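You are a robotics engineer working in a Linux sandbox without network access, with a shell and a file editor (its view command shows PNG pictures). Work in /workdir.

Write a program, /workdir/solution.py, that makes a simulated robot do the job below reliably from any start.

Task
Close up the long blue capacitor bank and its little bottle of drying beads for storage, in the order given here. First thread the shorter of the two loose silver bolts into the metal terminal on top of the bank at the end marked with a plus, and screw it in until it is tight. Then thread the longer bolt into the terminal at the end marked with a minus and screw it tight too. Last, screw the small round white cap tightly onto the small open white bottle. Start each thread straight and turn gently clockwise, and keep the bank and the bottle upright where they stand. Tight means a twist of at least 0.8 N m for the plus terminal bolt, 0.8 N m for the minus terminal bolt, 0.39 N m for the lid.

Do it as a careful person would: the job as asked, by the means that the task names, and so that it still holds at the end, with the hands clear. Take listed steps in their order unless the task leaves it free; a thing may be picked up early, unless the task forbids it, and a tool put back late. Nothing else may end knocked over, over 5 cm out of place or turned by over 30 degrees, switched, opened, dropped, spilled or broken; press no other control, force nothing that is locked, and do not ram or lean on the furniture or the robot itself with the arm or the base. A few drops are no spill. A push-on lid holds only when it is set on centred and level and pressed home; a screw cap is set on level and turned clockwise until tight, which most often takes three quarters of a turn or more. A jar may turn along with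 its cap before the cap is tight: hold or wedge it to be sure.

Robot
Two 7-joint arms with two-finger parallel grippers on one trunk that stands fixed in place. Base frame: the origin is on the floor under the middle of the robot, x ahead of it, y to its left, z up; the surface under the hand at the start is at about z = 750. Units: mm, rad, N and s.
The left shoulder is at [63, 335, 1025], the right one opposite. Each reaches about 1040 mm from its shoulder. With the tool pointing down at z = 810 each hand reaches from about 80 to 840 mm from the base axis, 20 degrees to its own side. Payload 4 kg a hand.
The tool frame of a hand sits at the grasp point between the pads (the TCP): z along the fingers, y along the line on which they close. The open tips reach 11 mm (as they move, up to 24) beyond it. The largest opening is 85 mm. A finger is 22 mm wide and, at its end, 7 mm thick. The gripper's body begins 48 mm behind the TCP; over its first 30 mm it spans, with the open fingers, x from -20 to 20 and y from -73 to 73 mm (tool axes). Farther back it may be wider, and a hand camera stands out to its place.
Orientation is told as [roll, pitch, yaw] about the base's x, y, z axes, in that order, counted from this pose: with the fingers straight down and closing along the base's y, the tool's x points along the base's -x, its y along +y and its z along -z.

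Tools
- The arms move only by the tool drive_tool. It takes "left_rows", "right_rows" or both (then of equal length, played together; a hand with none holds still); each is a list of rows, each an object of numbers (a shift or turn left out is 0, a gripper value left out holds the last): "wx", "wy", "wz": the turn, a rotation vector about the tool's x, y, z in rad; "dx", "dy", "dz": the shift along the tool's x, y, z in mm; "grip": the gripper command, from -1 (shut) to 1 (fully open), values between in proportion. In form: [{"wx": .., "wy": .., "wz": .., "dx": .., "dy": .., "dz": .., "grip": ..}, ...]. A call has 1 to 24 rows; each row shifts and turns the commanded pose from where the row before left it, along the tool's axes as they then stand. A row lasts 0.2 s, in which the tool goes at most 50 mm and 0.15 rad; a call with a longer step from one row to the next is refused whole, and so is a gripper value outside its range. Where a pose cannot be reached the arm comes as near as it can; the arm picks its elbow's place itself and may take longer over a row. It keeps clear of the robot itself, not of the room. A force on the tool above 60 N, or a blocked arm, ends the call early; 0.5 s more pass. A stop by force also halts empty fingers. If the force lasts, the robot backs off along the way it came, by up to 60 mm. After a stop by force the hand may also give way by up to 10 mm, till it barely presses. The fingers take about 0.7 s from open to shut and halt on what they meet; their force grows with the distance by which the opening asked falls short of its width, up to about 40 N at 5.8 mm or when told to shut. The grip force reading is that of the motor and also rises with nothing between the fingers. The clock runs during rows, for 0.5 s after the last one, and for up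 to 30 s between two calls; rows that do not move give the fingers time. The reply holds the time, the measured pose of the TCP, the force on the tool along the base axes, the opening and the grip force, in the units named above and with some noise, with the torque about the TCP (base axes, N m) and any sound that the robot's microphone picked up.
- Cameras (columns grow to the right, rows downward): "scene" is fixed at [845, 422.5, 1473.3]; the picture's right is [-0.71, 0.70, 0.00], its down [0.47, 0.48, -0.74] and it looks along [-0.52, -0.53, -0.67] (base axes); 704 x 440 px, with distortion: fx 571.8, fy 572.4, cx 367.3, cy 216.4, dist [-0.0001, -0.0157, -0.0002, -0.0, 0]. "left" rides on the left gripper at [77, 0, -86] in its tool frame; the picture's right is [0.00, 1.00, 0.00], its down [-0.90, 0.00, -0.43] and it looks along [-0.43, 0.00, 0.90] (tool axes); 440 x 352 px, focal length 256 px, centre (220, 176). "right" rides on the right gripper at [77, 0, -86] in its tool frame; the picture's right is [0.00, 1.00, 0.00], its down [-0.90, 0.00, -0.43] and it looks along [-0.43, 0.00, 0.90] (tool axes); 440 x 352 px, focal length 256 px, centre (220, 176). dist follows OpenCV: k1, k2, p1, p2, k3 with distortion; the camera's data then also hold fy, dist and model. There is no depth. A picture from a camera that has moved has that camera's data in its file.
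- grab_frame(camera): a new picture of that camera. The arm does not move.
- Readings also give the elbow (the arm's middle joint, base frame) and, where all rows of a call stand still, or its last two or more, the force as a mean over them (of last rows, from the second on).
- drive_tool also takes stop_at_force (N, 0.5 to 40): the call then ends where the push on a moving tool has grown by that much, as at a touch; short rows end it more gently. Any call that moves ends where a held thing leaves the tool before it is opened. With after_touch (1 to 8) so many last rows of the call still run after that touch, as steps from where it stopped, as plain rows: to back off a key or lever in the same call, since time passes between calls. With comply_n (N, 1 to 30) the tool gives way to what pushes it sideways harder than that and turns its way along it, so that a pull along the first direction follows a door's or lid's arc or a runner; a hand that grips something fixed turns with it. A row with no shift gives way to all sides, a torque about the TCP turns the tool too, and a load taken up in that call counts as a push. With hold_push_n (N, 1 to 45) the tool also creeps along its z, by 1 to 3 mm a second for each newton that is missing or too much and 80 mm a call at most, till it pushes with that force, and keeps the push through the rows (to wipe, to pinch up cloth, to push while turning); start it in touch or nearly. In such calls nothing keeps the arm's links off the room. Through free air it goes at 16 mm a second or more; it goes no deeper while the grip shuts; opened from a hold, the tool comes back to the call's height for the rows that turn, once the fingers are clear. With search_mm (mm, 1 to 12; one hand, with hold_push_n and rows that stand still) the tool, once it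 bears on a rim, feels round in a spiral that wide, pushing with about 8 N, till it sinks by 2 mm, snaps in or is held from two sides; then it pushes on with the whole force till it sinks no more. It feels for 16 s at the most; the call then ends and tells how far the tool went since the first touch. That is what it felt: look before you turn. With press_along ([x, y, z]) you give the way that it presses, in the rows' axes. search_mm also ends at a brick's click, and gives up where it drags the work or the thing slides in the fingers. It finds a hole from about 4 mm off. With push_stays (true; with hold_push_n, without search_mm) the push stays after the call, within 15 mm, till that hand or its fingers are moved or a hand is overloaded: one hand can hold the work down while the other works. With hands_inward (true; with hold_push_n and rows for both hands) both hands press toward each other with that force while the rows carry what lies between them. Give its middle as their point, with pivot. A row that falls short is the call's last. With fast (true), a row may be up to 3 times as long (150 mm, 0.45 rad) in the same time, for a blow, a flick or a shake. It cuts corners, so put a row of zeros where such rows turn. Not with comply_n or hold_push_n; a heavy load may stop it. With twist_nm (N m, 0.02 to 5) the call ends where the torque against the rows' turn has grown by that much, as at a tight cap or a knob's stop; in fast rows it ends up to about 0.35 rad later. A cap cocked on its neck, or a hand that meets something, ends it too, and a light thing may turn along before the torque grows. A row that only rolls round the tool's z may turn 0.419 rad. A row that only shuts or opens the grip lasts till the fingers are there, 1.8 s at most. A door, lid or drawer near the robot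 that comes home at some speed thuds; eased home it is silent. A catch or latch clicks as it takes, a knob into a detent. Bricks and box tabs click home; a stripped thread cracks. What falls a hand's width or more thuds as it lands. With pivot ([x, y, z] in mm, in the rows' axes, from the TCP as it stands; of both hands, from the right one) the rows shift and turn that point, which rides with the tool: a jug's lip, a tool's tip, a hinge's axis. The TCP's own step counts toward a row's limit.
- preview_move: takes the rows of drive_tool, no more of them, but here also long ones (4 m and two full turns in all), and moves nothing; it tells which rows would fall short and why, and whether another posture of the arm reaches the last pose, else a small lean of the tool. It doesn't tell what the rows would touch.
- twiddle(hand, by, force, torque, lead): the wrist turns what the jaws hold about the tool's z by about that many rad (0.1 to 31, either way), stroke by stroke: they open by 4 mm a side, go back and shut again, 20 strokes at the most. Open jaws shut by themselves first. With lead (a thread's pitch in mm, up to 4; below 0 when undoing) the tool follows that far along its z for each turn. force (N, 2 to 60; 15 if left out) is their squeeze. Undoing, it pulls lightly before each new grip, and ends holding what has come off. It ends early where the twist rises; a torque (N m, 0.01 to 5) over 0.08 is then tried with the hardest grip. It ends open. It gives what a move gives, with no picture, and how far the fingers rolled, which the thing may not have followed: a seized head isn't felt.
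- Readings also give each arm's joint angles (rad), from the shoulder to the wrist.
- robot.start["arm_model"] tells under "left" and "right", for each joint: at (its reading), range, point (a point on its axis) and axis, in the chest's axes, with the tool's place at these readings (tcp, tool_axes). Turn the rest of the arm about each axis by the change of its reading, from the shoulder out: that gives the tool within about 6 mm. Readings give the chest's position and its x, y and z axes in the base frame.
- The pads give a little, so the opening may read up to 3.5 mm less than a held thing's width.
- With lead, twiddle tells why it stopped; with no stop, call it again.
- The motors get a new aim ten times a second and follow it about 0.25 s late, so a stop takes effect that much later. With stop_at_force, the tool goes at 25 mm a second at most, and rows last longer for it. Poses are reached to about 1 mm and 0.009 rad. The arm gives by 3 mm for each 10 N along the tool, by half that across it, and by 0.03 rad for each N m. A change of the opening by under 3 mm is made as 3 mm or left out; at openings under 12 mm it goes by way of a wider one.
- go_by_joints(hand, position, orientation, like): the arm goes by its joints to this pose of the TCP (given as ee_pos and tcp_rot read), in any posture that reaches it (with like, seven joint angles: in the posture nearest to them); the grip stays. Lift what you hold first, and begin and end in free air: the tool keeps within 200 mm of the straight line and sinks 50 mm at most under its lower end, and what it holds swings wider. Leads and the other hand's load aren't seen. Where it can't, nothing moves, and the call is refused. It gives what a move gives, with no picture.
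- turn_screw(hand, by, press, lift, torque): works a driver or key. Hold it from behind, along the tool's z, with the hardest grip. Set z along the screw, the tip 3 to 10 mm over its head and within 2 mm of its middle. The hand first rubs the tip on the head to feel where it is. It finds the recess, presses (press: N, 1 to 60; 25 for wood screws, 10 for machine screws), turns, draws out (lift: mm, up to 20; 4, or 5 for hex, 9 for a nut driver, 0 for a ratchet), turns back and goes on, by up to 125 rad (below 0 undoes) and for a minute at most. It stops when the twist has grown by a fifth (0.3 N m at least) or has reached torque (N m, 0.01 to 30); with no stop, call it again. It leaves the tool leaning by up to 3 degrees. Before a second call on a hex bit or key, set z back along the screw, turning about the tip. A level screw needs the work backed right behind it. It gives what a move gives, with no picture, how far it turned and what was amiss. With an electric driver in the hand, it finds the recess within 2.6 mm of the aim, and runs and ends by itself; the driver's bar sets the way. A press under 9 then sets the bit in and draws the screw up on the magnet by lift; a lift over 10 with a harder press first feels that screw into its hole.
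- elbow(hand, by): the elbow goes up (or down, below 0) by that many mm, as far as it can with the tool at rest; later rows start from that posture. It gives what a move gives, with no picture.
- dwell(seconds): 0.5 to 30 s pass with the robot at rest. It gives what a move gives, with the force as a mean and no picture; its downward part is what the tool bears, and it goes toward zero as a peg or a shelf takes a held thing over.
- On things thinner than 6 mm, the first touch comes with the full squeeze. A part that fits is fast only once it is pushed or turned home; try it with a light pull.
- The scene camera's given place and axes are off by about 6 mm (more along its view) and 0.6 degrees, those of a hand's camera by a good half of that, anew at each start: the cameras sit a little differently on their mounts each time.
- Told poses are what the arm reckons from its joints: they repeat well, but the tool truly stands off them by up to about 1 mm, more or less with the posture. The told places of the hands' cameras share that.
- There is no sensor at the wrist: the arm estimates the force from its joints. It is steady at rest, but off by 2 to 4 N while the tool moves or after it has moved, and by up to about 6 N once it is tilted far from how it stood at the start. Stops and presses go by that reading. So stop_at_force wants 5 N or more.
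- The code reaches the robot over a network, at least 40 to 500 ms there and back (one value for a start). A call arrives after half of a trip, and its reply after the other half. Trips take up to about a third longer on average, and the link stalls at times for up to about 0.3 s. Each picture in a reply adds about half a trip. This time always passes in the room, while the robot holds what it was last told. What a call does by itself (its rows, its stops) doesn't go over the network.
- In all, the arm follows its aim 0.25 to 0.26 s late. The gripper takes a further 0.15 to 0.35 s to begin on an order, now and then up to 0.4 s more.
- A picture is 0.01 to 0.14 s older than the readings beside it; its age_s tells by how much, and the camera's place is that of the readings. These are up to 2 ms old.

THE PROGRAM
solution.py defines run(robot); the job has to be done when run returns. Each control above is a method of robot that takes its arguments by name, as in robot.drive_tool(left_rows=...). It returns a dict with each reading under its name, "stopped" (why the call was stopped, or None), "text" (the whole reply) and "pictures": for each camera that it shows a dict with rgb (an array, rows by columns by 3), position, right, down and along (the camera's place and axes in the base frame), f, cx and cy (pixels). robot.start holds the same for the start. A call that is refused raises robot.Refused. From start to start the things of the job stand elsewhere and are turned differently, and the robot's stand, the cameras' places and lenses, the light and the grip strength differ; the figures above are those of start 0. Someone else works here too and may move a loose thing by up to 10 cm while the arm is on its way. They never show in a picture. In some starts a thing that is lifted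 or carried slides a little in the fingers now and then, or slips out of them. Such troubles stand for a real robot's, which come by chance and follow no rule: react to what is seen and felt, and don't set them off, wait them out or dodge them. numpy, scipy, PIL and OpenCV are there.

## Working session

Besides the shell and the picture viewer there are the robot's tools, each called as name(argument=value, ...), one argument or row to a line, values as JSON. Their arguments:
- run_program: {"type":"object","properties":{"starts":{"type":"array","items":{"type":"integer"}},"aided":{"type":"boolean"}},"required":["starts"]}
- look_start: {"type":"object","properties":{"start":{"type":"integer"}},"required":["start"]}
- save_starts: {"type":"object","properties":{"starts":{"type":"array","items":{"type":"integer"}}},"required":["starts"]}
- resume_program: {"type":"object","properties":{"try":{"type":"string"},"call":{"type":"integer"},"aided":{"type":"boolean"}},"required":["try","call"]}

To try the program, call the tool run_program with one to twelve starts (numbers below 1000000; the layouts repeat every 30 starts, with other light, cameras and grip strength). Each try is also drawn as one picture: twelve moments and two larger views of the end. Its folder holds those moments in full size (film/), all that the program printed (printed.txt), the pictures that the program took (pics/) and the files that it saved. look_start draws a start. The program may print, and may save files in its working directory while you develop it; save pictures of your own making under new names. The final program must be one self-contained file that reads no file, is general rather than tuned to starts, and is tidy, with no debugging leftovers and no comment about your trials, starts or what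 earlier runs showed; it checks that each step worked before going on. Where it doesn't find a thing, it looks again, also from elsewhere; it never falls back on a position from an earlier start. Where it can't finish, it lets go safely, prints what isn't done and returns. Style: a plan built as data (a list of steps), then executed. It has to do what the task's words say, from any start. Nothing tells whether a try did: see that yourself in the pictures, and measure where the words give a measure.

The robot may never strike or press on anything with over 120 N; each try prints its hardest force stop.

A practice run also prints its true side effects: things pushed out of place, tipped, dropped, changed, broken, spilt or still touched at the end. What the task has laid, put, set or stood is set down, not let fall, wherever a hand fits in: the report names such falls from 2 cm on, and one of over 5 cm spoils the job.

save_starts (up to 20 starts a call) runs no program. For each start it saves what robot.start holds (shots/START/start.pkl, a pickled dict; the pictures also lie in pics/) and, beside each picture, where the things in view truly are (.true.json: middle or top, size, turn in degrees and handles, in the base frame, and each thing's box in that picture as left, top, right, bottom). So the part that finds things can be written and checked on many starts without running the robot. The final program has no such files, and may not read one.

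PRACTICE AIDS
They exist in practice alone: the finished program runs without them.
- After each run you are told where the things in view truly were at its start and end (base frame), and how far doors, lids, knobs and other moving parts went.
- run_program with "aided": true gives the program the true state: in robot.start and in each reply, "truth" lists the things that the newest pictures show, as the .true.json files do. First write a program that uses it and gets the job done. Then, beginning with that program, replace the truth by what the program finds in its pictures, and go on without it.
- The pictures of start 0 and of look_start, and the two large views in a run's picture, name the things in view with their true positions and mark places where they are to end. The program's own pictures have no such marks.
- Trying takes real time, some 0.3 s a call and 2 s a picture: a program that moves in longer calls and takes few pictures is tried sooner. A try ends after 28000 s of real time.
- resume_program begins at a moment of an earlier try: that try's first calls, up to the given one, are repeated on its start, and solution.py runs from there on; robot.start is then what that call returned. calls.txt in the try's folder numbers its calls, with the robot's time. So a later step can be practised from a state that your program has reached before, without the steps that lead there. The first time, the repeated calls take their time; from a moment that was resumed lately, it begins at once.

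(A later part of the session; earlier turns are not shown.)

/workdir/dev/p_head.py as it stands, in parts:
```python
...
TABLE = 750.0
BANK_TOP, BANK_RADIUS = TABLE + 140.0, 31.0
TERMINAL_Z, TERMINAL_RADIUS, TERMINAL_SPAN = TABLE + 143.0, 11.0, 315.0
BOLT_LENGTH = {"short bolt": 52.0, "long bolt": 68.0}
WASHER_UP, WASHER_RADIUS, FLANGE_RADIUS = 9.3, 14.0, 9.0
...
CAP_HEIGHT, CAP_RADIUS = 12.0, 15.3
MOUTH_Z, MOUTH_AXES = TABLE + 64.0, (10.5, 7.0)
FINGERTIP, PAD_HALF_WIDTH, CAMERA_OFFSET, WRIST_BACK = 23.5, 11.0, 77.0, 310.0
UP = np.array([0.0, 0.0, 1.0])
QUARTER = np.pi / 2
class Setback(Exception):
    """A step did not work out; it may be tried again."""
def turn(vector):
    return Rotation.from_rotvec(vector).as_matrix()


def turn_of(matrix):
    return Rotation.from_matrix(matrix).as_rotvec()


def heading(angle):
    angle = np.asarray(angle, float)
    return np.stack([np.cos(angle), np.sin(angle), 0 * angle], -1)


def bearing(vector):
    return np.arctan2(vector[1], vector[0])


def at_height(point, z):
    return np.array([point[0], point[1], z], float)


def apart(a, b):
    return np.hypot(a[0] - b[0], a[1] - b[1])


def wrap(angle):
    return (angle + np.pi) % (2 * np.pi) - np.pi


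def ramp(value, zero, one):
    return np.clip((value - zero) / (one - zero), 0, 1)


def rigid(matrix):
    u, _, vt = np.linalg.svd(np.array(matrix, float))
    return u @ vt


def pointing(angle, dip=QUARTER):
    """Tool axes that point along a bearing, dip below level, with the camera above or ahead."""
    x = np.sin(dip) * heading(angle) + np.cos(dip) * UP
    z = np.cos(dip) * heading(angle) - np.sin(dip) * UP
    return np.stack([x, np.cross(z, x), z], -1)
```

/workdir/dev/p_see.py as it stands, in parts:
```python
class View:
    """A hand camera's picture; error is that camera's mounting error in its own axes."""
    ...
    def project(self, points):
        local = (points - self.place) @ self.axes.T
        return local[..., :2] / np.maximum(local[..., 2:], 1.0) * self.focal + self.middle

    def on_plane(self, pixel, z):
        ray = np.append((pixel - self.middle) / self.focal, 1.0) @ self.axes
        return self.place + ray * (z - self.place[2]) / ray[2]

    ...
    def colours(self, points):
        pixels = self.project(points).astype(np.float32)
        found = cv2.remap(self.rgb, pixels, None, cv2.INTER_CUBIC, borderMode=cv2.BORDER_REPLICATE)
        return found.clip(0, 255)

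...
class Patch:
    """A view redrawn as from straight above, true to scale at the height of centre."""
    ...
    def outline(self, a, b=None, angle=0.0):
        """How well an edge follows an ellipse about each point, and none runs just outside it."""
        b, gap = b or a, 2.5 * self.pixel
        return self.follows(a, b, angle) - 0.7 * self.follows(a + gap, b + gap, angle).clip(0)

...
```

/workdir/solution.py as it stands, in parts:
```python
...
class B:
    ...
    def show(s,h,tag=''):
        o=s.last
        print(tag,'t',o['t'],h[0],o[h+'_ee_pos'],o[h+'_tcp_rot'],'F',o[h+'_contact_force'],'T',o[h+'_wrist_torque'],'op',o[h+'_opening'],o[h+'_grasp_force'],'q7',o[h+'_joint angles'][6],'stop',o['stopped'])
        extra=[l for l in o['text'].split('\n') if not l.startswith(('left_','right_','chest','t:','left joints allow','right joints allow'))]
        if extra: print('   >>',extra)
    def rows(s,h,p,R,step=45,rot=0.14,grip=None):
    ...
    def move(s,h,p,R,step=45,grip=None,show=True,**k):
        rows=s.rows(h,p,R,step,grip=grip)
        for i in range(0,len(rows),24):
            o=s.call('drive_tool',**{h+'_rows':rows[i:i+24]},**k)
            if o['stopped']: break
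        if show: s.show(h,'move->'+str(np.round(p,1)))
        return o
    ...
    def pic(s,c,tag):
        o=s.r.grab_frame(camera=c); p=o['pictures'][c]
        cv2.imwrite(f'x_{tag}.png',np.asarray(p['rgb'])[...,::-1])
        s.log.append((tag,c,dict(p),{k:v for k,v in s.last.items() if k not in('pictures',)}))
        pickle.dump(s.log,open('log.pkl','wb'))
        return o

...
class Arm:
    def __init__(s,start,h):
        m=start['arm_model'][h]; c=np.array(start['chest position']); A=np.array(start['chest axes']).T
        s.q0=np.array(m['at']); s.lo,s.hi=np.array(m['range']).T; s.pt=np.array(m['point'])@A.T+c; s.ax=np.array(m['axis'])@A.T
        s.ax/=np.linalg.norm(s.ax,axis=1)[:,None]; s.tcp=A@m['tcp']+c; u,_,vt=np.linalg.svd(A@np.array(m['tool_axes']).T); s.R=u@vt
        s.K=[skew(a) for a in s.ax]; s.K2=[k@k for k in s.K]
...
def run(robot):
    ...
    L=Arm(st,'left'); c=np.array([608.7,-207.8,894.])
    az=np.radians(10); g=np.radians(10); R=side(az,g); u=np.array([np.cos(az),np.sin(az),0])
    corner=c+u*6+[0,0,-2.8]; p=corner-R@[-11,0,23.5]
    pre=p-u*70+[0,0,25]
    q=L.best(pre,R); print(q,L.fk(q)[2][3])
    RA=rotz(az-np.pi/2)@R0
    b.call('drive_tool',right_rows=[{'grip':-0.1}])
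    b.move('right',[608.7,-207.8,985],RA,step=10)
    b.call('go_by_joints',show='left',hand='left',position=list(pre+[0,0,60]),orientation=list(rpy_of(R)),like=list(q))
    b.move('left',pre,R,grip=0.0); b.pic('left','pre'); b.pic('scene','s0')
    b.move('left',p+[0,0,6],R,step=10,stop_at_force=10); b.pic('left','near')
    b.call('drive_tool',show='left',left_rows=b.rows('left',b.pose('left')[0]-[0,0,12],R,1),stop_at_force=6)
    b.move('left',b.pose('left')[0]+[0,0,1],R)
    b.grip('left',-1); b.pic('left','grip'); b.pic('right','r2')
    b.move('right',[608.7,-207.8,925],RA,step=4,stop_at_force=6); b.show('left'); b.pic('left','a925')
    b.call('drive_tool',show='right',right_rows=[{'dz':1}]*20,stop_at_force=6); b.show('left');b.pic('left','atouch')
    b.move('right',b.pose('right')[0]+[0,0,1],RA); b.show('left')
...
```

View /workdir/dev/t.png

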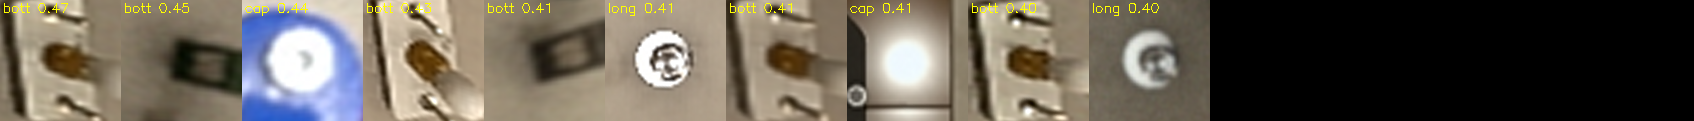

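```bash
cd /workdir/dev; cat > p_fit.py <<'E'

def fit_outline(view, guess, search, a, b=None):
    """Centre, turn and quality of the level circle or ellipse that is seen near guess."""
    patch = Patch(view, guess, search + a + 6, 0.4)
    near = np.linalg.norm(patch.points - guess, axis=-1) <= search
    angles = np.arange(12) * np.pi / 12 if b else [0.0]
    scores = np.array([patch.outline(a, b, angle) * near for angle in angles])
    best = np.unravel_index(scores.argmax(), scores.shape)
    centre, angle, grown = patch.points[best[1:]].copy(), angles[best[0]], 0.0
    t = np.linspace(0, 2 * np.pi, 120, endpoint=False)
    for reach in (1.8, 1.2):
        rim = np.c_[a * np.cos(t), (b or a) * np.sin(t), 0 * t] @ turn(angle * UP).T
        normal = heading(angle + np.arctan2(a * np.sin(t), (b or a) * np.cos(t)))
        offsets = grown + np.linspace(-reach, reach, 41) * patch.pixel
        profile = view.colours(centre + rim[:, None] + normal[:, None] * offsets[:, None])
        slope = np.linalg.norm(np.gradient(cv2.GaussianBlur(profile, (0, 0), 3, sigmaY=1), axis=1), axis=-1)
        edge = slope.argmax(1)
        side_wall = normal @ (view.place - centre) > 0.12 * (view.place[2] - centre[2]) + 0.25 * apart(view.place, centre)
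        used = (edge > 3) & (edge < 37) & ~side_wall
        if used.sum() < 20:
            return centre, angle, 0.0
        model = np.c_[normal[:, :2], np.ones(len(t)), np.cross(rim, normal)[:, 2]][used]
        prior = np.array([0.0, 0.0, 1.0, 1.0])
        fit = least_squares(lambda x: np.r_[model @ x - offsets[edge[used]], prior * x],
                            np.zeros(4), loss="cauchy", f_scale=0.2 * patch.pixel)
        centre[:2] += fit.x[:2]
        grown, angle = fit.x[2], angle + fit.x[3]
    agreeing = (abs(fit.fun[:-4]) < 0.35 * patch.pixel).sum() / (~side_wall).sum()
    fit_outline.last = (grown, scores.max())
    return centre, angle, agreeing * ramp(scores.max(), 0.1, 0.25)


def mount_error(views, centres):
    """The camera's mounting error from several sightings of one point, and the misfit left."""
    pixels = [view.project(centre) for view, centre in zip(views, centres)]

    def misfit(x):
        seen = [View(view.picture, x[:6]).on_plane(pixel, centres[0][2])[:2] for view, pixel in zip(views, pixels)]
        return np.r_[np.ravel(seen - x[6:]), x[:3] / 25, x[3:6] / 0.05]

    fit = least_squares(misfit, np.r_[np.zeros(6), centres[0][:2]], loss="soft_l1", f_scale=0.3, x_scale="jac")
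    return fit.x[:6], at_height(fit.x[6:], centres[0][2]), abs(fit.fun[:-6]).max()

E
cat > p_arm.py <<'E'

HAND_BALLS = np.array(
    [(0, y, z, r) for y, z, r in [(26, -28, 16), (-26, -28, 16), (50, -62, 17), (-50, -62, 17), (0, -62, 20)]]
    + [(30 * np.cos(t), 30 * np.sin(t), -92, 13) for t in np.arange(6) * np.pi / 3]
    + [(0, 0, -125, 42), (80, 0, -100, 24), (0, 0, -175, 46), (55, 0, -160, 30)], float)


def clearance(balls, posts):
    """Least gap between balls (x, y, z, radius) and the table or upright posts and walls."""
    gap = balls[..., 2] - TABLE
    for start, end, radius, top in posts:
        along, offset = np.subtract(end, start)[:2], balls[..., :2] - start[:2]
        share = np.clip(offset @ along / (along @ along + 1e-9), 0, 1)
        beside = np.linalg.norm(offset - share[..., None] * along, axis=-1) - radius
        above = balls[..., 2] - top
        gap = np.minimum(gap, np.where((beside > 0) & (above > 0), np.hypot(beside, above), np.maximum(beside, above)))
    return (gap - balls[..., 3]).min(-1)


def hand_balls(position, axes):
    centres = position[..., None, :] + HAND_BALLS[:, :3] @ np.swapaxes(axes, -1, -2)
    return np.concatenate([centres, np.broadcast_to(HAND_BALLS[:, 3:], centres.shape[:-1] + (1,))], -1)


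def roll_pitch_yaw(axes):
    return Rotation.from_matrix(axes @ np.diag([-1.0, 1.0, -1.0])).as_euler("xyz").tolist()


def row(shift=(0, 0, 0), rotation=(0, 0, 0)):
    return dict(zip(("dx", "dy", "dz", "wx", "wy", "wz"), map(float, (*shift, *rotation))))


def grip_row(opening):
    return {"grip": float(np.clip(opening / 42.5 - 1, -1, 1))}


class Link:
    """The line to the robot, with the newest readings."""

    def __init__(self, robot):
        self.robot, self.readings = robot, robot.start

    def call(self, tool, **arguments):
        self.readings = getattr(self.robot, tool)(**arguments)
        return self.readings

    def drive(self, rows, **options):
        """Play rows ({arm: rows}); tells whether the call was stopped early."""
        count = max(map(len, rows.values()))
        for first in range(0, count, 24):
            part = {f"{arm.name}_rows": (own + [{}] * (count - len(own)))[first:first + 24] for arm, own in rows.items()}
            if self.call("drive_tool", **part, **options)["stopped"]:
                return True
        return False


class Arm:
    """One arm with its joint model, its gripper and its camera."""

    def __init__(self, link, name):
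        self.link, self.name, self.camera_error = link, name, np.zeros(6)
        start = link.robot.start
        model, chest, axes = start["arm_model"][name], np.array(start["chest position"]), np.array(start["chest axes"])
        self.rest, self.limits = np.array(model["at"]), np.array(model["range"]).T
        self.pivots, self.hinges = np.array(model["point"]) @ axes + chest, np.array(model["axis"]) @ axes
        self.rest_tcp, self.rest_axes = np.array(model["tcp"]) @ axes + chest, rigid(np.array(model["tool_axes"]) @ axes).T
        self.shoulder, self.spin = self.pivots[1], np.sign(self.hinges[6] @ self.rest_axes[:, 2])

    def read(self, what):
        return np.array(self.link.readings[f"{self.name}_{what}"], float)

    @property
    def position(self):
        return self.read("ee_pos")

    @property
    def axes(self):
        return Rotation.from_euler("xyz", self.read("tcp_rot")).as_matrix() @ np.diag([-1.0, 1.0, -1.0])

    @property
    def opening(self):
        return float(self.read("opening"))

    def view(self):
        return View(self.link.robot.grab_frame(camera=self.name)["pictures"][self.name], self.camera_error)

    def facing(self, point):
        return bearing(point - self.shoulder)

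    def stretch(self, position, axes):
        return np.linalg.norm(position - WRIST_BACK * axes[..., 2] - self.shoulder, axis=-1)

    def frames(self, joints):
        """TCP, tool axes, joint pivots and joint hinges for each row of joint angles."""
        rotation, shift, pivots, hinges = np.eye(3)[None], np.zeros((len(joints), 3)), [], []
        for pivot, hinge, angles in zip(self.pivots, self.hinges, (joints - self.rest).T):
            pivots.append(rotation @ pivot + shift)
            rotation = rotation @ turn(np.outer(angles, hinge))
            hinges.append(rotation @ hinge)
            shift = pivots[-1] - rotation @ pivot
        return rotation @ self.rest_tcp + shift, rotation @ self.rest_axes, np.stack(pivots, 1), np.stack(hinges, 1)

    def solve(self, positions, axes, joints, rounds=40):
        """Joint angles that reach the poses from the given ones, and which of them do."""
        for _ in range(rounds):
            tcp, tool, pivots, hinges = self.frames(joints)
            error = np.c_[(positions - tcp) / 400, turn_of(axes @ np.swapaxes(tool, 1, 2))]
            moves = np.concatenate([np.cross(hinges, tcp[:, None] - pivots) / 400, hinges], -1)
            step = (moves @ np.linalg.solve(np.swapaxes(moves, 1, 2) @ moves + 0.002 * np.eye(6), error[..., None]))[..., 0]
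            step /= np.maximum(abs(step).max(1, keepdims=True) / 0.4, 1)
            joints = np.clip(joints + step, self.limits[0] + 0.1, self.limits[1] - 0.1)
        return joints, abs(error).max(1) < 0.004

    def link_balls(self, joints):
        """Balls that fill the upper arm, the forearm and the wrist."""
        pivots = self.frames(joints)[2]
        centres = np.stack([pivots[:, i] + share * (pivots[:, j] - pivots[:, i])
                            for i, j, count in ((1, 3, 6), (3, 5, 5), (5, 6, 3)) for share in np.arange(count) / count], 1)
        return np.concatenate([centres, np.full(centres.shape[:-1] + (1,), 50.0)], -1)

    def rows_to(self, position, axes, step=40.0):
        """Rows for a straight move; the wrist rolls the way that its last joint allows."""
        start, now = self.position, self.axes
        change = now.T @ axes
        roll = np.arctan2(change[1, 0] - change[0, 1], change[0, 0] + change[1, 1])
        swing = turn_of(change @ turn(-roll * UP))
        last = self.read("joint angles")[6] + self.spin * (roll - now[2, 2] * wrap(self.facing(position) - self.facing(start)))
        roll += self.spin * (wrap(last) - last)
        count = int(max(np.linalg.norm(position - start) / step, np.hypot(roll, np.linalg.norm(swing)) / 0.14)) + 1
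        path = [now @ turn(swing * i / count) @ turn(roll * UP * i / count) for i in range(count + 1)]
        return [row(a.T @ (position - start) / count, turn_of(a.T @ b)) for a, b in zip(path, path[1:])]

    def rows_about(self, point, angle, sink=0.0, step=0.14):
        """Rows that turn the tool clockwise about the upright line through point."""
        count = int(abs(angle) / step) + 1
        offset = self.position - point
        shift = turn(-angle / count * UP) @ offset - offset - sink / count * UP
        return [row(shift @ self.axes, -angle / count * UP @ self.axes)] * count

    def drive(self, rows, **options):
        return self.link.drive({self: rows}, **options)

    def move(self, position, axes=None, step=40.0, within=None, **options):
        """Go straight to a pose; with within, correct until the TCP is that near."""
        axes = self.axes if axes is None else axes
        for _ in range(4):
            if self.drive(self.rows_to(position, axes, step) + [{}], **options):
                raise Setback(f"the {self.name} hand met something on its way")
            miss = np.linalg.norm(self.position - position)
            if miss < (within or 4.0):
                break
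        if miss > 8:
            raise Setback(f"the {self.name} hand cannot reach {np.round(position)}")

    def lower(self, most, force=5.0):
        """Go down until the tool touches something; tells whether it did."""
        return self.drive([row(-UP @ self.axes)] * int(np.ceil(most)), stop_at_force=force)

    def grip(self, opening):
        self.drive([grip_row(opening), {}, {}])
        return self.opening

    def swing_to(self, position, axes, joints):
        """Change over to a planned posture in free air; tells whether the robot did."""
        try:
            self.link.call("go_by_joints", hand=self.name, position=position.tolist(),
                           orientation=roll_pitch_yaw(axes), like=joints.tolist())
        except self.link.robot.Refused as reason:
            print(f"The {self.name} arm cannot swing over: {reason}")
            return False
        return np.linalg.norm(self.position - position) < 15

E
cat > p_job.py <<'E'

def say(*a):
    print(*[np.round(x, 2).tolist() if isinstance(x, np.ndarray) else round(float(x), 2) if isinstance(x, float) else x for x in a])


class Job:
    def __init__(self, robot):
        self.link = Link(robot)
        self.left, self.right = self.arms = Arm(self.link, "left"), Arm(self.link, "right")
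        self.places, self.mounted, self.bottle_turn = {}, {}, 0.0

    def posts(self, without=()):
        """What stands on the table, as upright posts and walls: start, end, radius, top."""
        sizes = {name: (WASHER_RADIUS, TABLE + length) for name, length in BOLT_LENGTH.items()}
        sizes.update(cap=(CAP_RADIUS, TABLE + CAP_HEIGHT), bottle=(21.0, MOUTH_Z))
        posts = [(self.places["plus"], self.places["minus"], BANK_RADIUS, TERMINAL_Z)]
        for name, (radius, top) in sizes.items():
            if name in self.mounted and name not in without:
                posts.append((self.places[self.mounted[name]],) * 2 + (radius, top + TERMINAL_Z - TABLE))
            elif name in self.places and name not in without:
                posts.append((self.places[name],) * 2 + (radius, top))
        return posts

    def floor(self, start, end, hanging=0.0):
        """The lowest TCP height at which an upright hand passes from start to end."""
        path = np.c_[np.linspace(start[:2], end[:2], 20), np.full(20, TABLE + 1000), np.zeros(20)]
        tops = [top for a, b, radius, top in self.posts() if clearance(path, [(a, b, radius, np.inf)]) < 110]
        return max(tops + [TABLE + 70]) + FINGERTIP + hanging + 15

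    def travel(self, arm, position, axes, hanging=0.0, **options):
        """Up, across and down."""
        height = self.floor(arm.position, position, hanging)
        if arm.position[2] < height - 3:
            arm.move(at_height(arm.position, height))
        if position[2] < height - 3:
            arm.move(at_height(position, height), axes)
        arm.move(position, axes, **options)

    def park(self, arm):
        place = np.array([330.0, 1.45 * arm.shoulder[1], 1100.0])
        if apart(arm.position, place) > 20:
            self.travel(arm, place, pointing(arm.facing(place)))

    def other(self, arm):
        return self.right if arm is self.left else self.left

    def survey(self):
        self.views = [View(self.link.robot.start["pictures"][arm.name]) for arm in self.arms]
        for places in [((330, 300), (330, -40)), ((330, 100), (330, -290)), ((500, 260), (500, -160))]:
            self.link.drive({arm: arm.rows_to(at_height(place, 1100), pointing(np.pi)) + [{}] * 2
                             for arm, place in zip(self.arms, places)})
            self.views += [arm.view() for arm in self.arms]

    def calibrate(self, name):
        arm = getattr(self, name)
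        self.park(self.other(arm))
        cap, views, centres = self.places["cap"], [], []
        for side, back, aside, rise in [(1, 60, 0, 130), (1, 10, -60, 0), (1, 10, 60, 0), (-1, 10, -60, 0), (-1, 10, 60, 0), (-1, 60, 0, 130)]:
            axes = pointing(arm.facing(cap) + side * QUARTER)
            place = cap - axes @ [back, aside, 0]
            self.travel(arm, at_height(place, TABLE + 185 + rise), axes)
            views.append(arm.view())
            centre, _, quality = fit_outline(views[-1], cap, 25, CAP_RADIUS)
            say("  cal", centre, quality, fit_outline.last[0])
            if quality < 0.4:
                raise Setback("the cap is not where it was")
            centres.append(centre)
        error, cap, misfit = mount_error(views, centres)
        say("CAL", name, error * [1, 1, 1, 1000, 1000, 1000], cap, misfit)
        if misfit > 1.0:
            raise Setback("the sightings of the cap disagree")
        arm.camera_error, self.places["cap"] = error, cap

    def look_down(self, arm, point, hanging=0.0, angle=None):
        """A picture from straight above point."""
        angle = arm.facing(point) if angle is None else angle
        place = point - CAMERA_OFFSET * heading(angle)
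        self.travel(arm, at_height(place, self.floor(place, point, hanging)), pointing(angle), hanging)
        return arm.view()

E
cat > e20.py <<'E'
import pickle
def truth_places(job):
    T={}
    for t in job.link.robot.start.get('truth',[]): T[t['name']]=t
    for o in job.raw:
        for t in o.get('truth',[]): T[t['name']]=t
    b=T['supercapacitor bank']; u=heading(np.radians(b['yaw'])); c=np.array(b['centre'])
    job.places={'plus':at_height(c-157.5*u,893),'minus':at_height(c+157.5*u,893),'short bolt':at_height(T['plus terminal bolt']['centre'],759.3),'long bolt':at_height(T['minus terminal bolt']['centre'],759.3),'cap':at_height(T['lid']['centre'],762),'bottle':at_height(T['silica gel bottle']['centre'],814)}
    return T
def hook(job,robot):
    job.raw=[]; g=robot.grab_frame
    class P:
        def __getattr__(s,k): return getattr(robot,k)
        def grab_frame(s,camera):
            o=g(camera=camera); job.raw.append(o); return o
    job.link.robot=P()
def run(robot):
    job=Job(robot); hook(job,robot); job.survey(); T=truth_places(job); true=dict(job.places)
    job.calibrate('left'); job.calibrate('right'); out=[]
    job.park(job.left)
    for arm in (job.right,job.left):
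        job.park(job.other(arm))
        for n,sh in (('short bolt',(14,)),('long bolt',(14,)),('plus',(11,)),('minus',(11,)),('bottle',MOUTH_AXES)):
            p=true[n]
            if apart(p,arm.shoulder)>690: continue
            v=job.look_down(arm,p); c,a,q=fit_outline(v,p,15,*sh); out.append((n,arm.name,'down',v.picture))
            job.travel(arm,at_height(p,arm.position[2]),arm.axes) if apart(p,arm.shoulder)<650 else None
            v=arm.view(); c2,a2,q2=fit_outline(v,p,15,*sh); out.append((n,arm.name,'obl',v.picture))
            say(arm.name,n,(c-p)[:2],q,(c2-p)[:2],q2,np.degrees(a),np.degrees(a2))
    pickle.dump(dict(T=T,true=true,survey=[v.picture for v in job.views],raw=[o['pictures'] for o in job.raw],out=out,err={a.name:a.camera_error for a in job.arms}),open('data.pkl','wb'))
E
cat p_head.py p_see.py p_fit.py p_arm.py p_job.py e20.py > ../solution.py
```

```text
(no output)
```

run_program(
  starts=[0,5],
  aided=true,
)

```text
start 0: the program ran to its end; ended at 106 s after 72 calls; force stops 0; side effects: none; picture: runs/017_start0/film.png
truly, at the start (base frame, mm): supercapacitor bank middle [569.0, -50.0, 821.0], turned 104.0 degrees; silica gel bottle middle [533.0, 185.0, 782.0], turned 148.0 degrees; plus terminal bolt middle [380.0, -130.0, 776.0], turned 90.0 degrees; plus terminal nut middle [380.0, -130.0, 765.0], turned to 90.0 degrees (shut 0.0, open 7862.0); plus terminal washer middle [380.0, -130.0, 758.0], slid to -0.2 (shut 0.0, open 27.0); minus terminal bolt middle [380.0, 30.0, 784.0], turned 90.0 degrees; minus terminal nut middle [380.0, 30.0, 765.0], turned to 90.0 degrees (shut 0.0, open 12470.0); minus terminal washer middle [380.0, 30.0, 758.0], slid to -0.2 (shut 0.0, open 43.0); lid middle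 [370.0, 170.0, 756.0], turned 90.0 degrees
truly, at the end (base frame, mm): supercapacitor bank middle [569.0, -50.0, 821.0], turned 104.0 degrees; silica gel bottle middle [533.0, 185.0, 782.0], turned 148.0 degrees; insulating tape middle [620.0, 200.0, 759.0], turned 90.0 degrees; lid middle [370.0, 170.0, 756.0], turned 90.0 degrees; minus terminal bolt middle [380.0, 30.0, 784.0], turned 90.0 degrees; minus terminal nut middle [380.0, 30.0, 765.0], turned to 90.0 degrees (shut 0.0, open 12470.0); minus terminal washer middle [380.0, 30.0, 758.0], slid to -0.2 (shut 0.0, open 43.0); steel parts dish middle [650.0, 395.0, 771.0], turned 90.0 degrees; plus terminal bolt middle [380.0, -130.0, 776.0], turned 90.0 degrees; plus terminal nut middle [380.0, -130.0, 765.0], turned to 90.0 degrees (shut 0.0, open 7862.0); plus terminal washer middle [380.0, -130.0, 758.0], slid to -0.2 (shut 0.0, open 27.0); black box lid middle [626.0, -534.0, 813.0], turned 105.0 degrees; black storage box middle [626.0, -534.0, 789.0], turned 105.0 degrees
truly, parts that move: plus terminal nut turns from 0 (shut) to 7862 (open) degrees: 90 at the start, 90 to 90 on the way, 90 at the end; plus terminal washer slides from 0 (shut) to 27 (open) mm: -0.2 at the start, -0.2 to -0.2 on the way, -0.2 at the end; minus terminal nut turns from 0 (shut) to 12470 (open) degrees: 90 at the start, 90 to 90 on the way, 90 at the end; minus terminal washer slides from 0 (shut) to 43 (open) mm: -0.2 at the start, -0.2 to -0.2 on the way, -0.2 at the end; multimeter hold button slides from 0 (shut) to 2 (open) mm: -0 at the start, -0 to -0 on the way, -0 at the end; disc case lid turns from 0 (shut) to 175 (open) degrees: -0 at the start, -0 to -0 on the way, -0 at the end; minus spring washer slides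 from 0 (shut) to 44 (open) mm: 0.3 at the start, 0.3 to 0.3 on the way, 0.3 at the end; black probe-end clip lever turns from 0 (shut) to 38 (open) degrees: 3.1 at the start, 3.1 to 3.1 on the way, 3.1 at the end
  cal [367.84, 172.22, 762.0] 1.0 -0.18
  cal [368.49, 171.28, 762.0] 1.0 -0.41
  cal [367.92, 173.0, 762.0] 1.0 -0.31
  cal [371.61, 168.6, 762.0] 1.0 -0.28
  cal [372.41, 167.09, 762.0] 1.0 -0.28
  cal [372.66, 167.66, 762.0] 1.0 -0.28
CAL left [3.15, 0.44, -2.76, 4.02, 3.29, -8.29] [370.15, 169.97, 762.0] 0.12
  cal [369.63, 170.14, 762.0] 1.0 -0.02
  cal [370.54, 168.26, 762.0] 1.0 0.09
  cal [371.65, 169.97, 762.0] 0.99 0.29
  cal [370.64, 171.27, 762.0] 1.0 0.21
  cal [369.65, 169.45, 762.0] 1.0 0.29
  cal [371.43, 168.97, 762.0] 1.0 0.11
CAL right [1.05, -3.19, 3.8, 6.52, 2.84, 0.38] [370.59, 169.68, 762.0] 0.13
right short bolt [0.54, -0.3] 0.81 [0.33, -0.3] 0.72 0.0 0.0
right long bolt [-5.01, 3.08] 0.48 [0.8, -0.33] 0.62 0.0 0.0
right plus [1.03, -1.58] 1.0 [0.34, -1.81] 0.99 0.0 0.0
right minus [-2.89, 8.67] 0.88 [-3.38, 8.36] 1.0 0.0 0.0
left short bolt [0.13, 0.07] 0.84 [0.36, 0.67] 0.67 0.0 0.0
left long bolt [-0.02, -0.11] 0.73 [0.16, 0.46] 0.57 0.0 0.0
left minus [-3.54, 8.92] 1.0 [-3.82, 9.5] 1.0 0.0 0.0
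left bottle [-0.01, -0.2] 0.99 [-0.04, 0.01] 0.74 148.11 147.8

start 5: the program crashed; ended at 127 s after 84 calls; force stops 0; side effects: none; picture: runs/017_start5/film.png
truly, at the start (base frame, mm): supercapacitor bank middle [453.0, -117.0, 821.0], turned -112.0 degrees; silica gel bottle middle [259.0, 183.0, 782.0], turned -91.0 degrees; minus terminal bolt middle [330.0, -20.0, 784.0], turned 90.0 degrees; plus terminal bolt middle [330.0, -180.0, 776.0], turned 90.0 degrees; minus terminal nut middle [330.0, -20.0, 765.0], turned to 90.0 degrees (shut 0.0, open 12470.0); plus terminal washer middle [330.0, -180.0, 758.0], slid to -0.2 (shut 0.0, open 27.0); lid middle [320.0, 120.0, 756.0], turned 90.0 degrees; minus terminal washer middle [330.0, -20.0, 758.0], slid to -0.2 (shut 0.0, open 43.0); insulating tape middle [570.0, 150.0, 759.0], turned 90.0 degrees; steel parts dish middle [600.0, 345.0, 771.0], turned 90.0 degrees
truly, at the end (base frame, mm): supercapacitor bank middle [453.0, -117.0, 821.0], turned -112.0 degrees; silica gel bottle middle [259.0, 183.0, 782.0], turned -91.0 degrees; lid middle [320.0, 120.0, 756.0], turned 90.0 degrees; minus terminal bolt middle [330.0, -20.0, 784.0], turned 90.0 degrees; minus terminal nut middle [330.0, -20.0, 765.0], turned to 90.0 degrees (shut 0.0, open 12470.0); minus terminal washer middle [330.0, -20.0, 758.0], slid to -0.2 (shut 0.0, open 43.0); insulating tape middle [570.0, 150.0, 759.0], turned 90.0 degrees; steel parts dish middle [600.0, 345.0, 771.0], turned 90.0 degrees; plus terminal bolt middle [330.0, -180.0, 776.0], turned 90.0 degrees; plus terminal nut middle [330.0, -180.0, 765.0], turned to 90.0 degrees (shut 0.0, open 7862.0); plus terminal washer middle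 [330.0, -180.0, 758.0], slid to -0.2 (shut 0.0, open 27.0)
truly, parts that move: minus terminal nut turns from 0 (shut) to 12470 (open) degrees: 90 at the start, 90 to 90 on the way, 90 at the end; plus terminal washer slides from 0 (shut) to 27 (open) mm: -0.2 at the start, -0.2 to -0.2 on the way, -0.2 at the end; minus terminal washer slides from 0 (shut) to 43 (open) mm: -0.2 at the start, -0.2 to -0.2 on the way, -0.2 at the end; plus terminal nut turns from 0 (shut) to 7862 (open) degrees: 90 at the start, 90 to 90 on the way, 90 at the end; multimeter range dial turns from 0 (shut) to 180 (open) degrees: 54 at the start, 54 to 54 on the way, 54 at the end; black probe-end clip lever turns from 0 (shut) to 38 (open) degrees: 3.1 at the start, 3.1 to 3.1 on the way, 3.1 at the end; disc case lid turns from 0 (shut) to 175 (open) degrees: -0 at the start, -0 to -0 on the way, -0 at the end; minus spring washer slides from 0 (shut) to 44 (open) mm: 0.3 at the start, 0.3 to 0.3 on the way, 0.3 at the end
  cal [316.34, 124.1, 762.0] 1.0 -0.49
  cal [319.33, 123.86, 762.0] 1.0 -0.73
  cal [316.68, 126.39, 762.0] 1.0 -0.79
  cal [318.61, 115.48, 762.0] 1.0 -0.67
  cal [321.83, 112.81, 762.0] 1.0 -0.67
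  cal [321.34, 114.31, 762.0] 1.0 -0.58
CAL left [2.96, 4.12, -7.39, 3.37, -4.77, -2.54] [318.99, 119.5, 762.0] 0.35
  cal [324.7, 116.94, 762.0] 1.0 -0.27
  cal [323.55, 118.53, 762.0] 1.0 -0.16
  cal [323.07, 116.21, 762.0] 0.99 -0.04
  cal [315.52, 122.53, 762.0] 0.98 -0.07
  cal [315.45, 125.12, 762.0] 0.99 -0.27
  cal [314.48, 124.43, 762.0] 1.0 -0.25
CAL right [-0.52, -3.17, -7.0, -1.77, -6.43, 6.95] [319.47, 120.66, 762.0] 0.23
right short bolt [0.2, 0.83] 0.82 [-0.39, -0.0] 0.72 0.0 0.0
right long bolt [-0.61, 0.07] 0.57 [0.04, 1.16] 0.58 0.0 0.0
right plus [0.2, 2.19] 0.94 [-0.02, 2.17] 0.94 0.0 0.0
right minus [-2.68, -8.32] 0.93 [-2.89, -8.54] 0.95 0.0 0.0
right bottle [-0.78, 1.04] 0.88 [-1.31, -0.35] 0.74 88.71 91.46
left short bolt [-0.99, -0.8] 0.92 [-1.08, -0.7] 0.75 0.0 0.0
left long bolt [-0.42, -1.06] 0.75 [-0.32, -1.01] 0.86 0.0 0.0
left plus [0.5, 0.55] 0.98 [0.44, 0.51] 0.97 0.0 0.0
left minus [-3.05, -9.5] 0.83 [-3.0, -9.48] 0.8 0.0 0.0
Traceback (most recent call last):
  File "solution.py", line 516, in run
    v=job.look_down(arm,p); c,a,q=fit_outline(v,p,15,*sh); out.append((n,arm.name,'down',v.picture))
  File "solution.py", line 488, in look_down
    self.travel(arm, at_height(place, self.floor(place, point, hanging)), pointing(angle), hanging)
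    ~~~~~~~~~~~^^^^^^^^^^^^^^^^^^^^^^^^^^^^^^^^^^^^^^^^^^^^^^^^^^^^^^^^^^^^^^^^^^^^^^^^^^^^^^^^^^^^
  File "solution.py", line 447, in travel
    arm.move(position, axes, **options)
    ~~~~~~~~^^^^^^^^^^^^^^^^^^^^^^^^^^^
  File "solution.py", line 391, in move
    raise Setback(f"the {self.name} hand cannot reach {np.round(position)}")
<run_path>.Setback: the left hand cannot reach [197. 229. 858.]
```

```bash
cd /workdir/dev; sed -i 's/TABLE + 143.0, 11.0, 315.0/TABLE + 143.0, 11.0, 326.0/' p_head.py
python - <<'E'
s=open('e20.py').read()
s=s[:s.index('def run(')].replace("c-157.5*u","c-159.2*u").replace("c+157.5*u","c+166.8*u")
open('d_truth.py','w').write(s)
E
cat > e21.py <<'E'
def st(arm,tag): say(tag,arm.position,'yaw',np.degrees(arm.read('tcp_rot')),'F',arm.read('contact_force'),'T',arm.read('wrist_torque'),arm.opening,(arm.link.readings['stopped'] or '')[:40], [l for l in arm.link.readings['text'].split('\n') if 'ound' in l or 'hear' in l])
def run(robot):
    job=Job(robot); hook(job,robot); job.survey(); T=truth_places(job)
    job.calibrate('right'); arm=job.right
    p=job.places['short bolt']; ax=pointing(arm.facing(p))
    job.travel(arm,at_height(p,850),ax,within=1); c,_,q=fit_outline(arm.view(),p,20,14); say('bolt',c,q)
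    arm.grip(28); arm.move(at_height(c,835),ax,within=0.4); c,_,q=fit_outline(arm.view(),c,5,14); say('bolt',c,q)
    arm.move(at_height(c,821.3),ax,step=5,within=0.35); st(arm,'at'); arm.grip(0); st(arm,'grip')
    c,_,q=fit_outline(arm.view(),c,5,14); g=(c-arm.position)@arm.axes; say('held',c,q,g)
    t=job.places['plus']; ax=pointing(arm.facing(t)+QUARTER)
    job.travel(arm,at_height(t-45*ax[:,0],985),ax,hanging=48,within=1); st(arm,'hover')
    v=arm.view(); c,_,q=fit_outline(v,arm.position+arm.axes@g,8,14); say('held',q,(c-arm.position)@arm.axes)
    t,_,q=fit_outline(v,t,15,11); say('term',t,q)
    ax=pointing(arm.facing(t)-QUARTER); arm.move(at_height(t-45*ax[:,0],985),ax,within=1)
    v=arm.view(); c,_,q=fit_outline(v,arm.position+arm.axes@g,8,14); say('held',q,(c-arm.position)@arm.axes)
    t2,_,q=fit_outline(v,t,15,11); say('term',t2,q)
    ax=pointing(arm.facing(t)+QUARTER); arm.move(at_height(t,975),ax,within=0.4); st(arm,'ready')
    say('ERR',job.right.camera_error*1000)
E
cat p_head.py p_see.py p_fit.py p_arm.py p_job.py d_truth.py e21.py > ../solution.py
```

```text
(no output)
```

run_program(
  starts=[6],
  aided=true,
)

```text
start 6: the program ran to its end; ended at 68 s after 44 calls; force stops 0; side effects: plus bolt is still touched; picture: runs/018_start6/film.png
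truly, at the start (base frame, mm): supercapacitor bank middle [590.0, -131.0, 821.0], turned -111.0 degrees; silica gel bottle middle [373.0, 249.0, 782.0], turned 65.0 degrees; plus terminal bolt middle [380.0, -180.0, 776.0], turned 90.0 degrees; lid middle [370.0, 120.0, 756.0], turned 90.0 degrees; steel parts dish middle [650.0, 345.0, 771.0], turned 90.0 degrees; insulating tape middle [620.0, 150.0, 759.0], turned 90.0 degrees; plus terminal nut middle [380.0, -180.0, 765.0], turned to 90.0 degrees (shut 0.0, open 7862.0); plus terminal washer middle [380.0, -180.0, 758.0], slid to -0.2 (shut 0.0, open 27.0); minus terminal bolt middle [380.0, -20.0, 784.0], turned 90.0 degrees; round battery middle [715.0, 241.0, 757.0], turned 78.0 degrees; nine-volt battery middle [718.0, 165.0, 774.0], turned 75.0 degrees; minus terminal nut middle [380.0, -20.0, 765.0], turned to 90.0 degrees (shut 0.0, open 12470.0); minus terminal washer middle [380.0, -20.0, 758.0], slid to -0.2 (shut 0.0, open 43.0); round battery middle [750.0, 241.0, 757.0], turned 98.0 degrees; pen pot middle [595.0, 570.0, 799.0], turned 90.0 degrees; nine-volt battery middle [730.0, 115.0, 774.0], turned 100.0 degrees
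truly, at the end (base frame, mm): supercapacitor bank middle [590.0, -131.0, 821.0], turned -111.0 degrees; silica gel bottle middle [373.0, 249.0, 782.0], turned 65.0 degrees; plus terminal bolt middle [647.0, 17.0, 930.0], turned 168.0 degrees; plus terminal nut middle [647.0, 17.0, 919.0], turned to 90.0 degrees (shut 0.0, open 7862.0); plus spring washer middle [647.0, 17.0, 914.0], slid to 0.3 (shut 0.0, open 28.0); plus terminal washer middle [647.0, 17.0, 912.0], slid to -0.2 (shut 0.0, open 27.0); nine-volt battery middle [730.0, 115.0, 774.0], turned 100.0 degrees; insulating tape middle [620.0, 150.0, 759.0], turned 90.0 degrees; nine-volt battery middle [718.0, 165.0, 774.0], turned 75.0 degrees; round battery middle [715.0, 241.0, 757.0], turned 78.0 degrees; test lamp middle [850.0, 150.0, 771.0], turned 82.0 degrees; minus terminal bolt middle [380.0, -20.0, 784.0], turned 90.0 degrees; round battery middle [750.0, 241.0, 757.0], turned 98.0 degrees; minus terminal nut middle [380.0, -20.0, 765.0], turned to 90.0 degrees (shut 0.0, open 12470.0); minus terminal washer middle [380.0, -20.0, 758.0], slid to -0.2 (shut 0.0, open 43.0); black clip lead middle [863.0, -143.0, 752.0]
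truly, parts that move: plus terminal nut turns from 0 (shut) to 7862 (open) degrees: 90 at the start, 90 to 90 on the way, 90 at the end; plus terminal washer slides from 0 (shut) to 27 (open) mm: -0.2 at the start, -0.2 to -0.2 on the way, -0.2 at the end; minus terminal nut turns from 0 (shut) to 12470 (open) degrees: 90 at the start, 90 to 90 on the way, 90 at the end; minus terminal washer slides from 0 (shut) to 43 (open) mm: -0.2 at the start, -0.2 to -0.2 on the way, -0.2 at the end; multimeter range dial turns from 0 (shut) to 180 (open) degrees: 54 at the start, 54 to 54 on the way, 54 at the end; minus spring washer slides from 0 (shut) to 44 (open) mm: 0.3 at the start, 0.3 to 0.3 on the way, 0.3 at the end; plus spring washer slides from 0 (shut) to 28 (open) mm: 0.3 at the start, 0.3 to 0.3 on the way, 0.3 at the end
  cal [369.74, 120.22, 762.0] 1.0 -0.4
  cal [370.63, 121.87, 762.0] 1.0 -0.52
  cal [368.68, 119.78, 762.0] 1.0 -0.44
  cal [368.34, 117.5, 762.0] 1.0 -0.5
  cal [369.99, 119.98, 762.0] 1.0 -0.47
  cal [368.75, 118.76, 762.0] 1.0 -0.48
CAL right [-1.01, -0.4, -6.64, 7.49, 0.38, -1.58] [369.33, 119.68, 762.0] 0.26
bolt [379.18, -180.12, 759.3] 0.74
bolt [379.26, -180.27, 759.3] 0.71
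at [379.3, -180.6, 821.4] yaw [0.0, -0.11, -154.53] F [0.2, -0.8, 0.4] T [0.14, -0.05, 0.17] 28.1  []
grip [379.4, -180.6, 821.5] yaw [0.0, 0.0, -154.53] F [0.4, -0.9, 0.7] T [0.12, -0.06, 0.16] 14.5  []
held [379.04, -180.17, 759.3] 0.74 [-0.14, -0.55, 62.2]
hover [670.7, -21.3, 985.2] yaw [0.11, 0.0, -58.9] F [0.8, 0.4, 0.1] T [-0.01, -0.07, 0.04] 13.3  []
held 0.8 [-0.9, 0.26, 62.2]
term [646.86, 18.17, 893.0] 0.99
held 0.84 [0.06, -0.06, 62.2]
term [646.97, 17.07, 893.0] 0.91
ready [646.9, 18.0, 975.0] yaw [-0.29, -0.29, -58.61] F [-0.5, -0.7, 0.8] T [0.06, -0.24, -0.09] 13.3  []
ERR [-1006.09, -402.2, -6635.37, 7.49, 0.38, -1.58]
```

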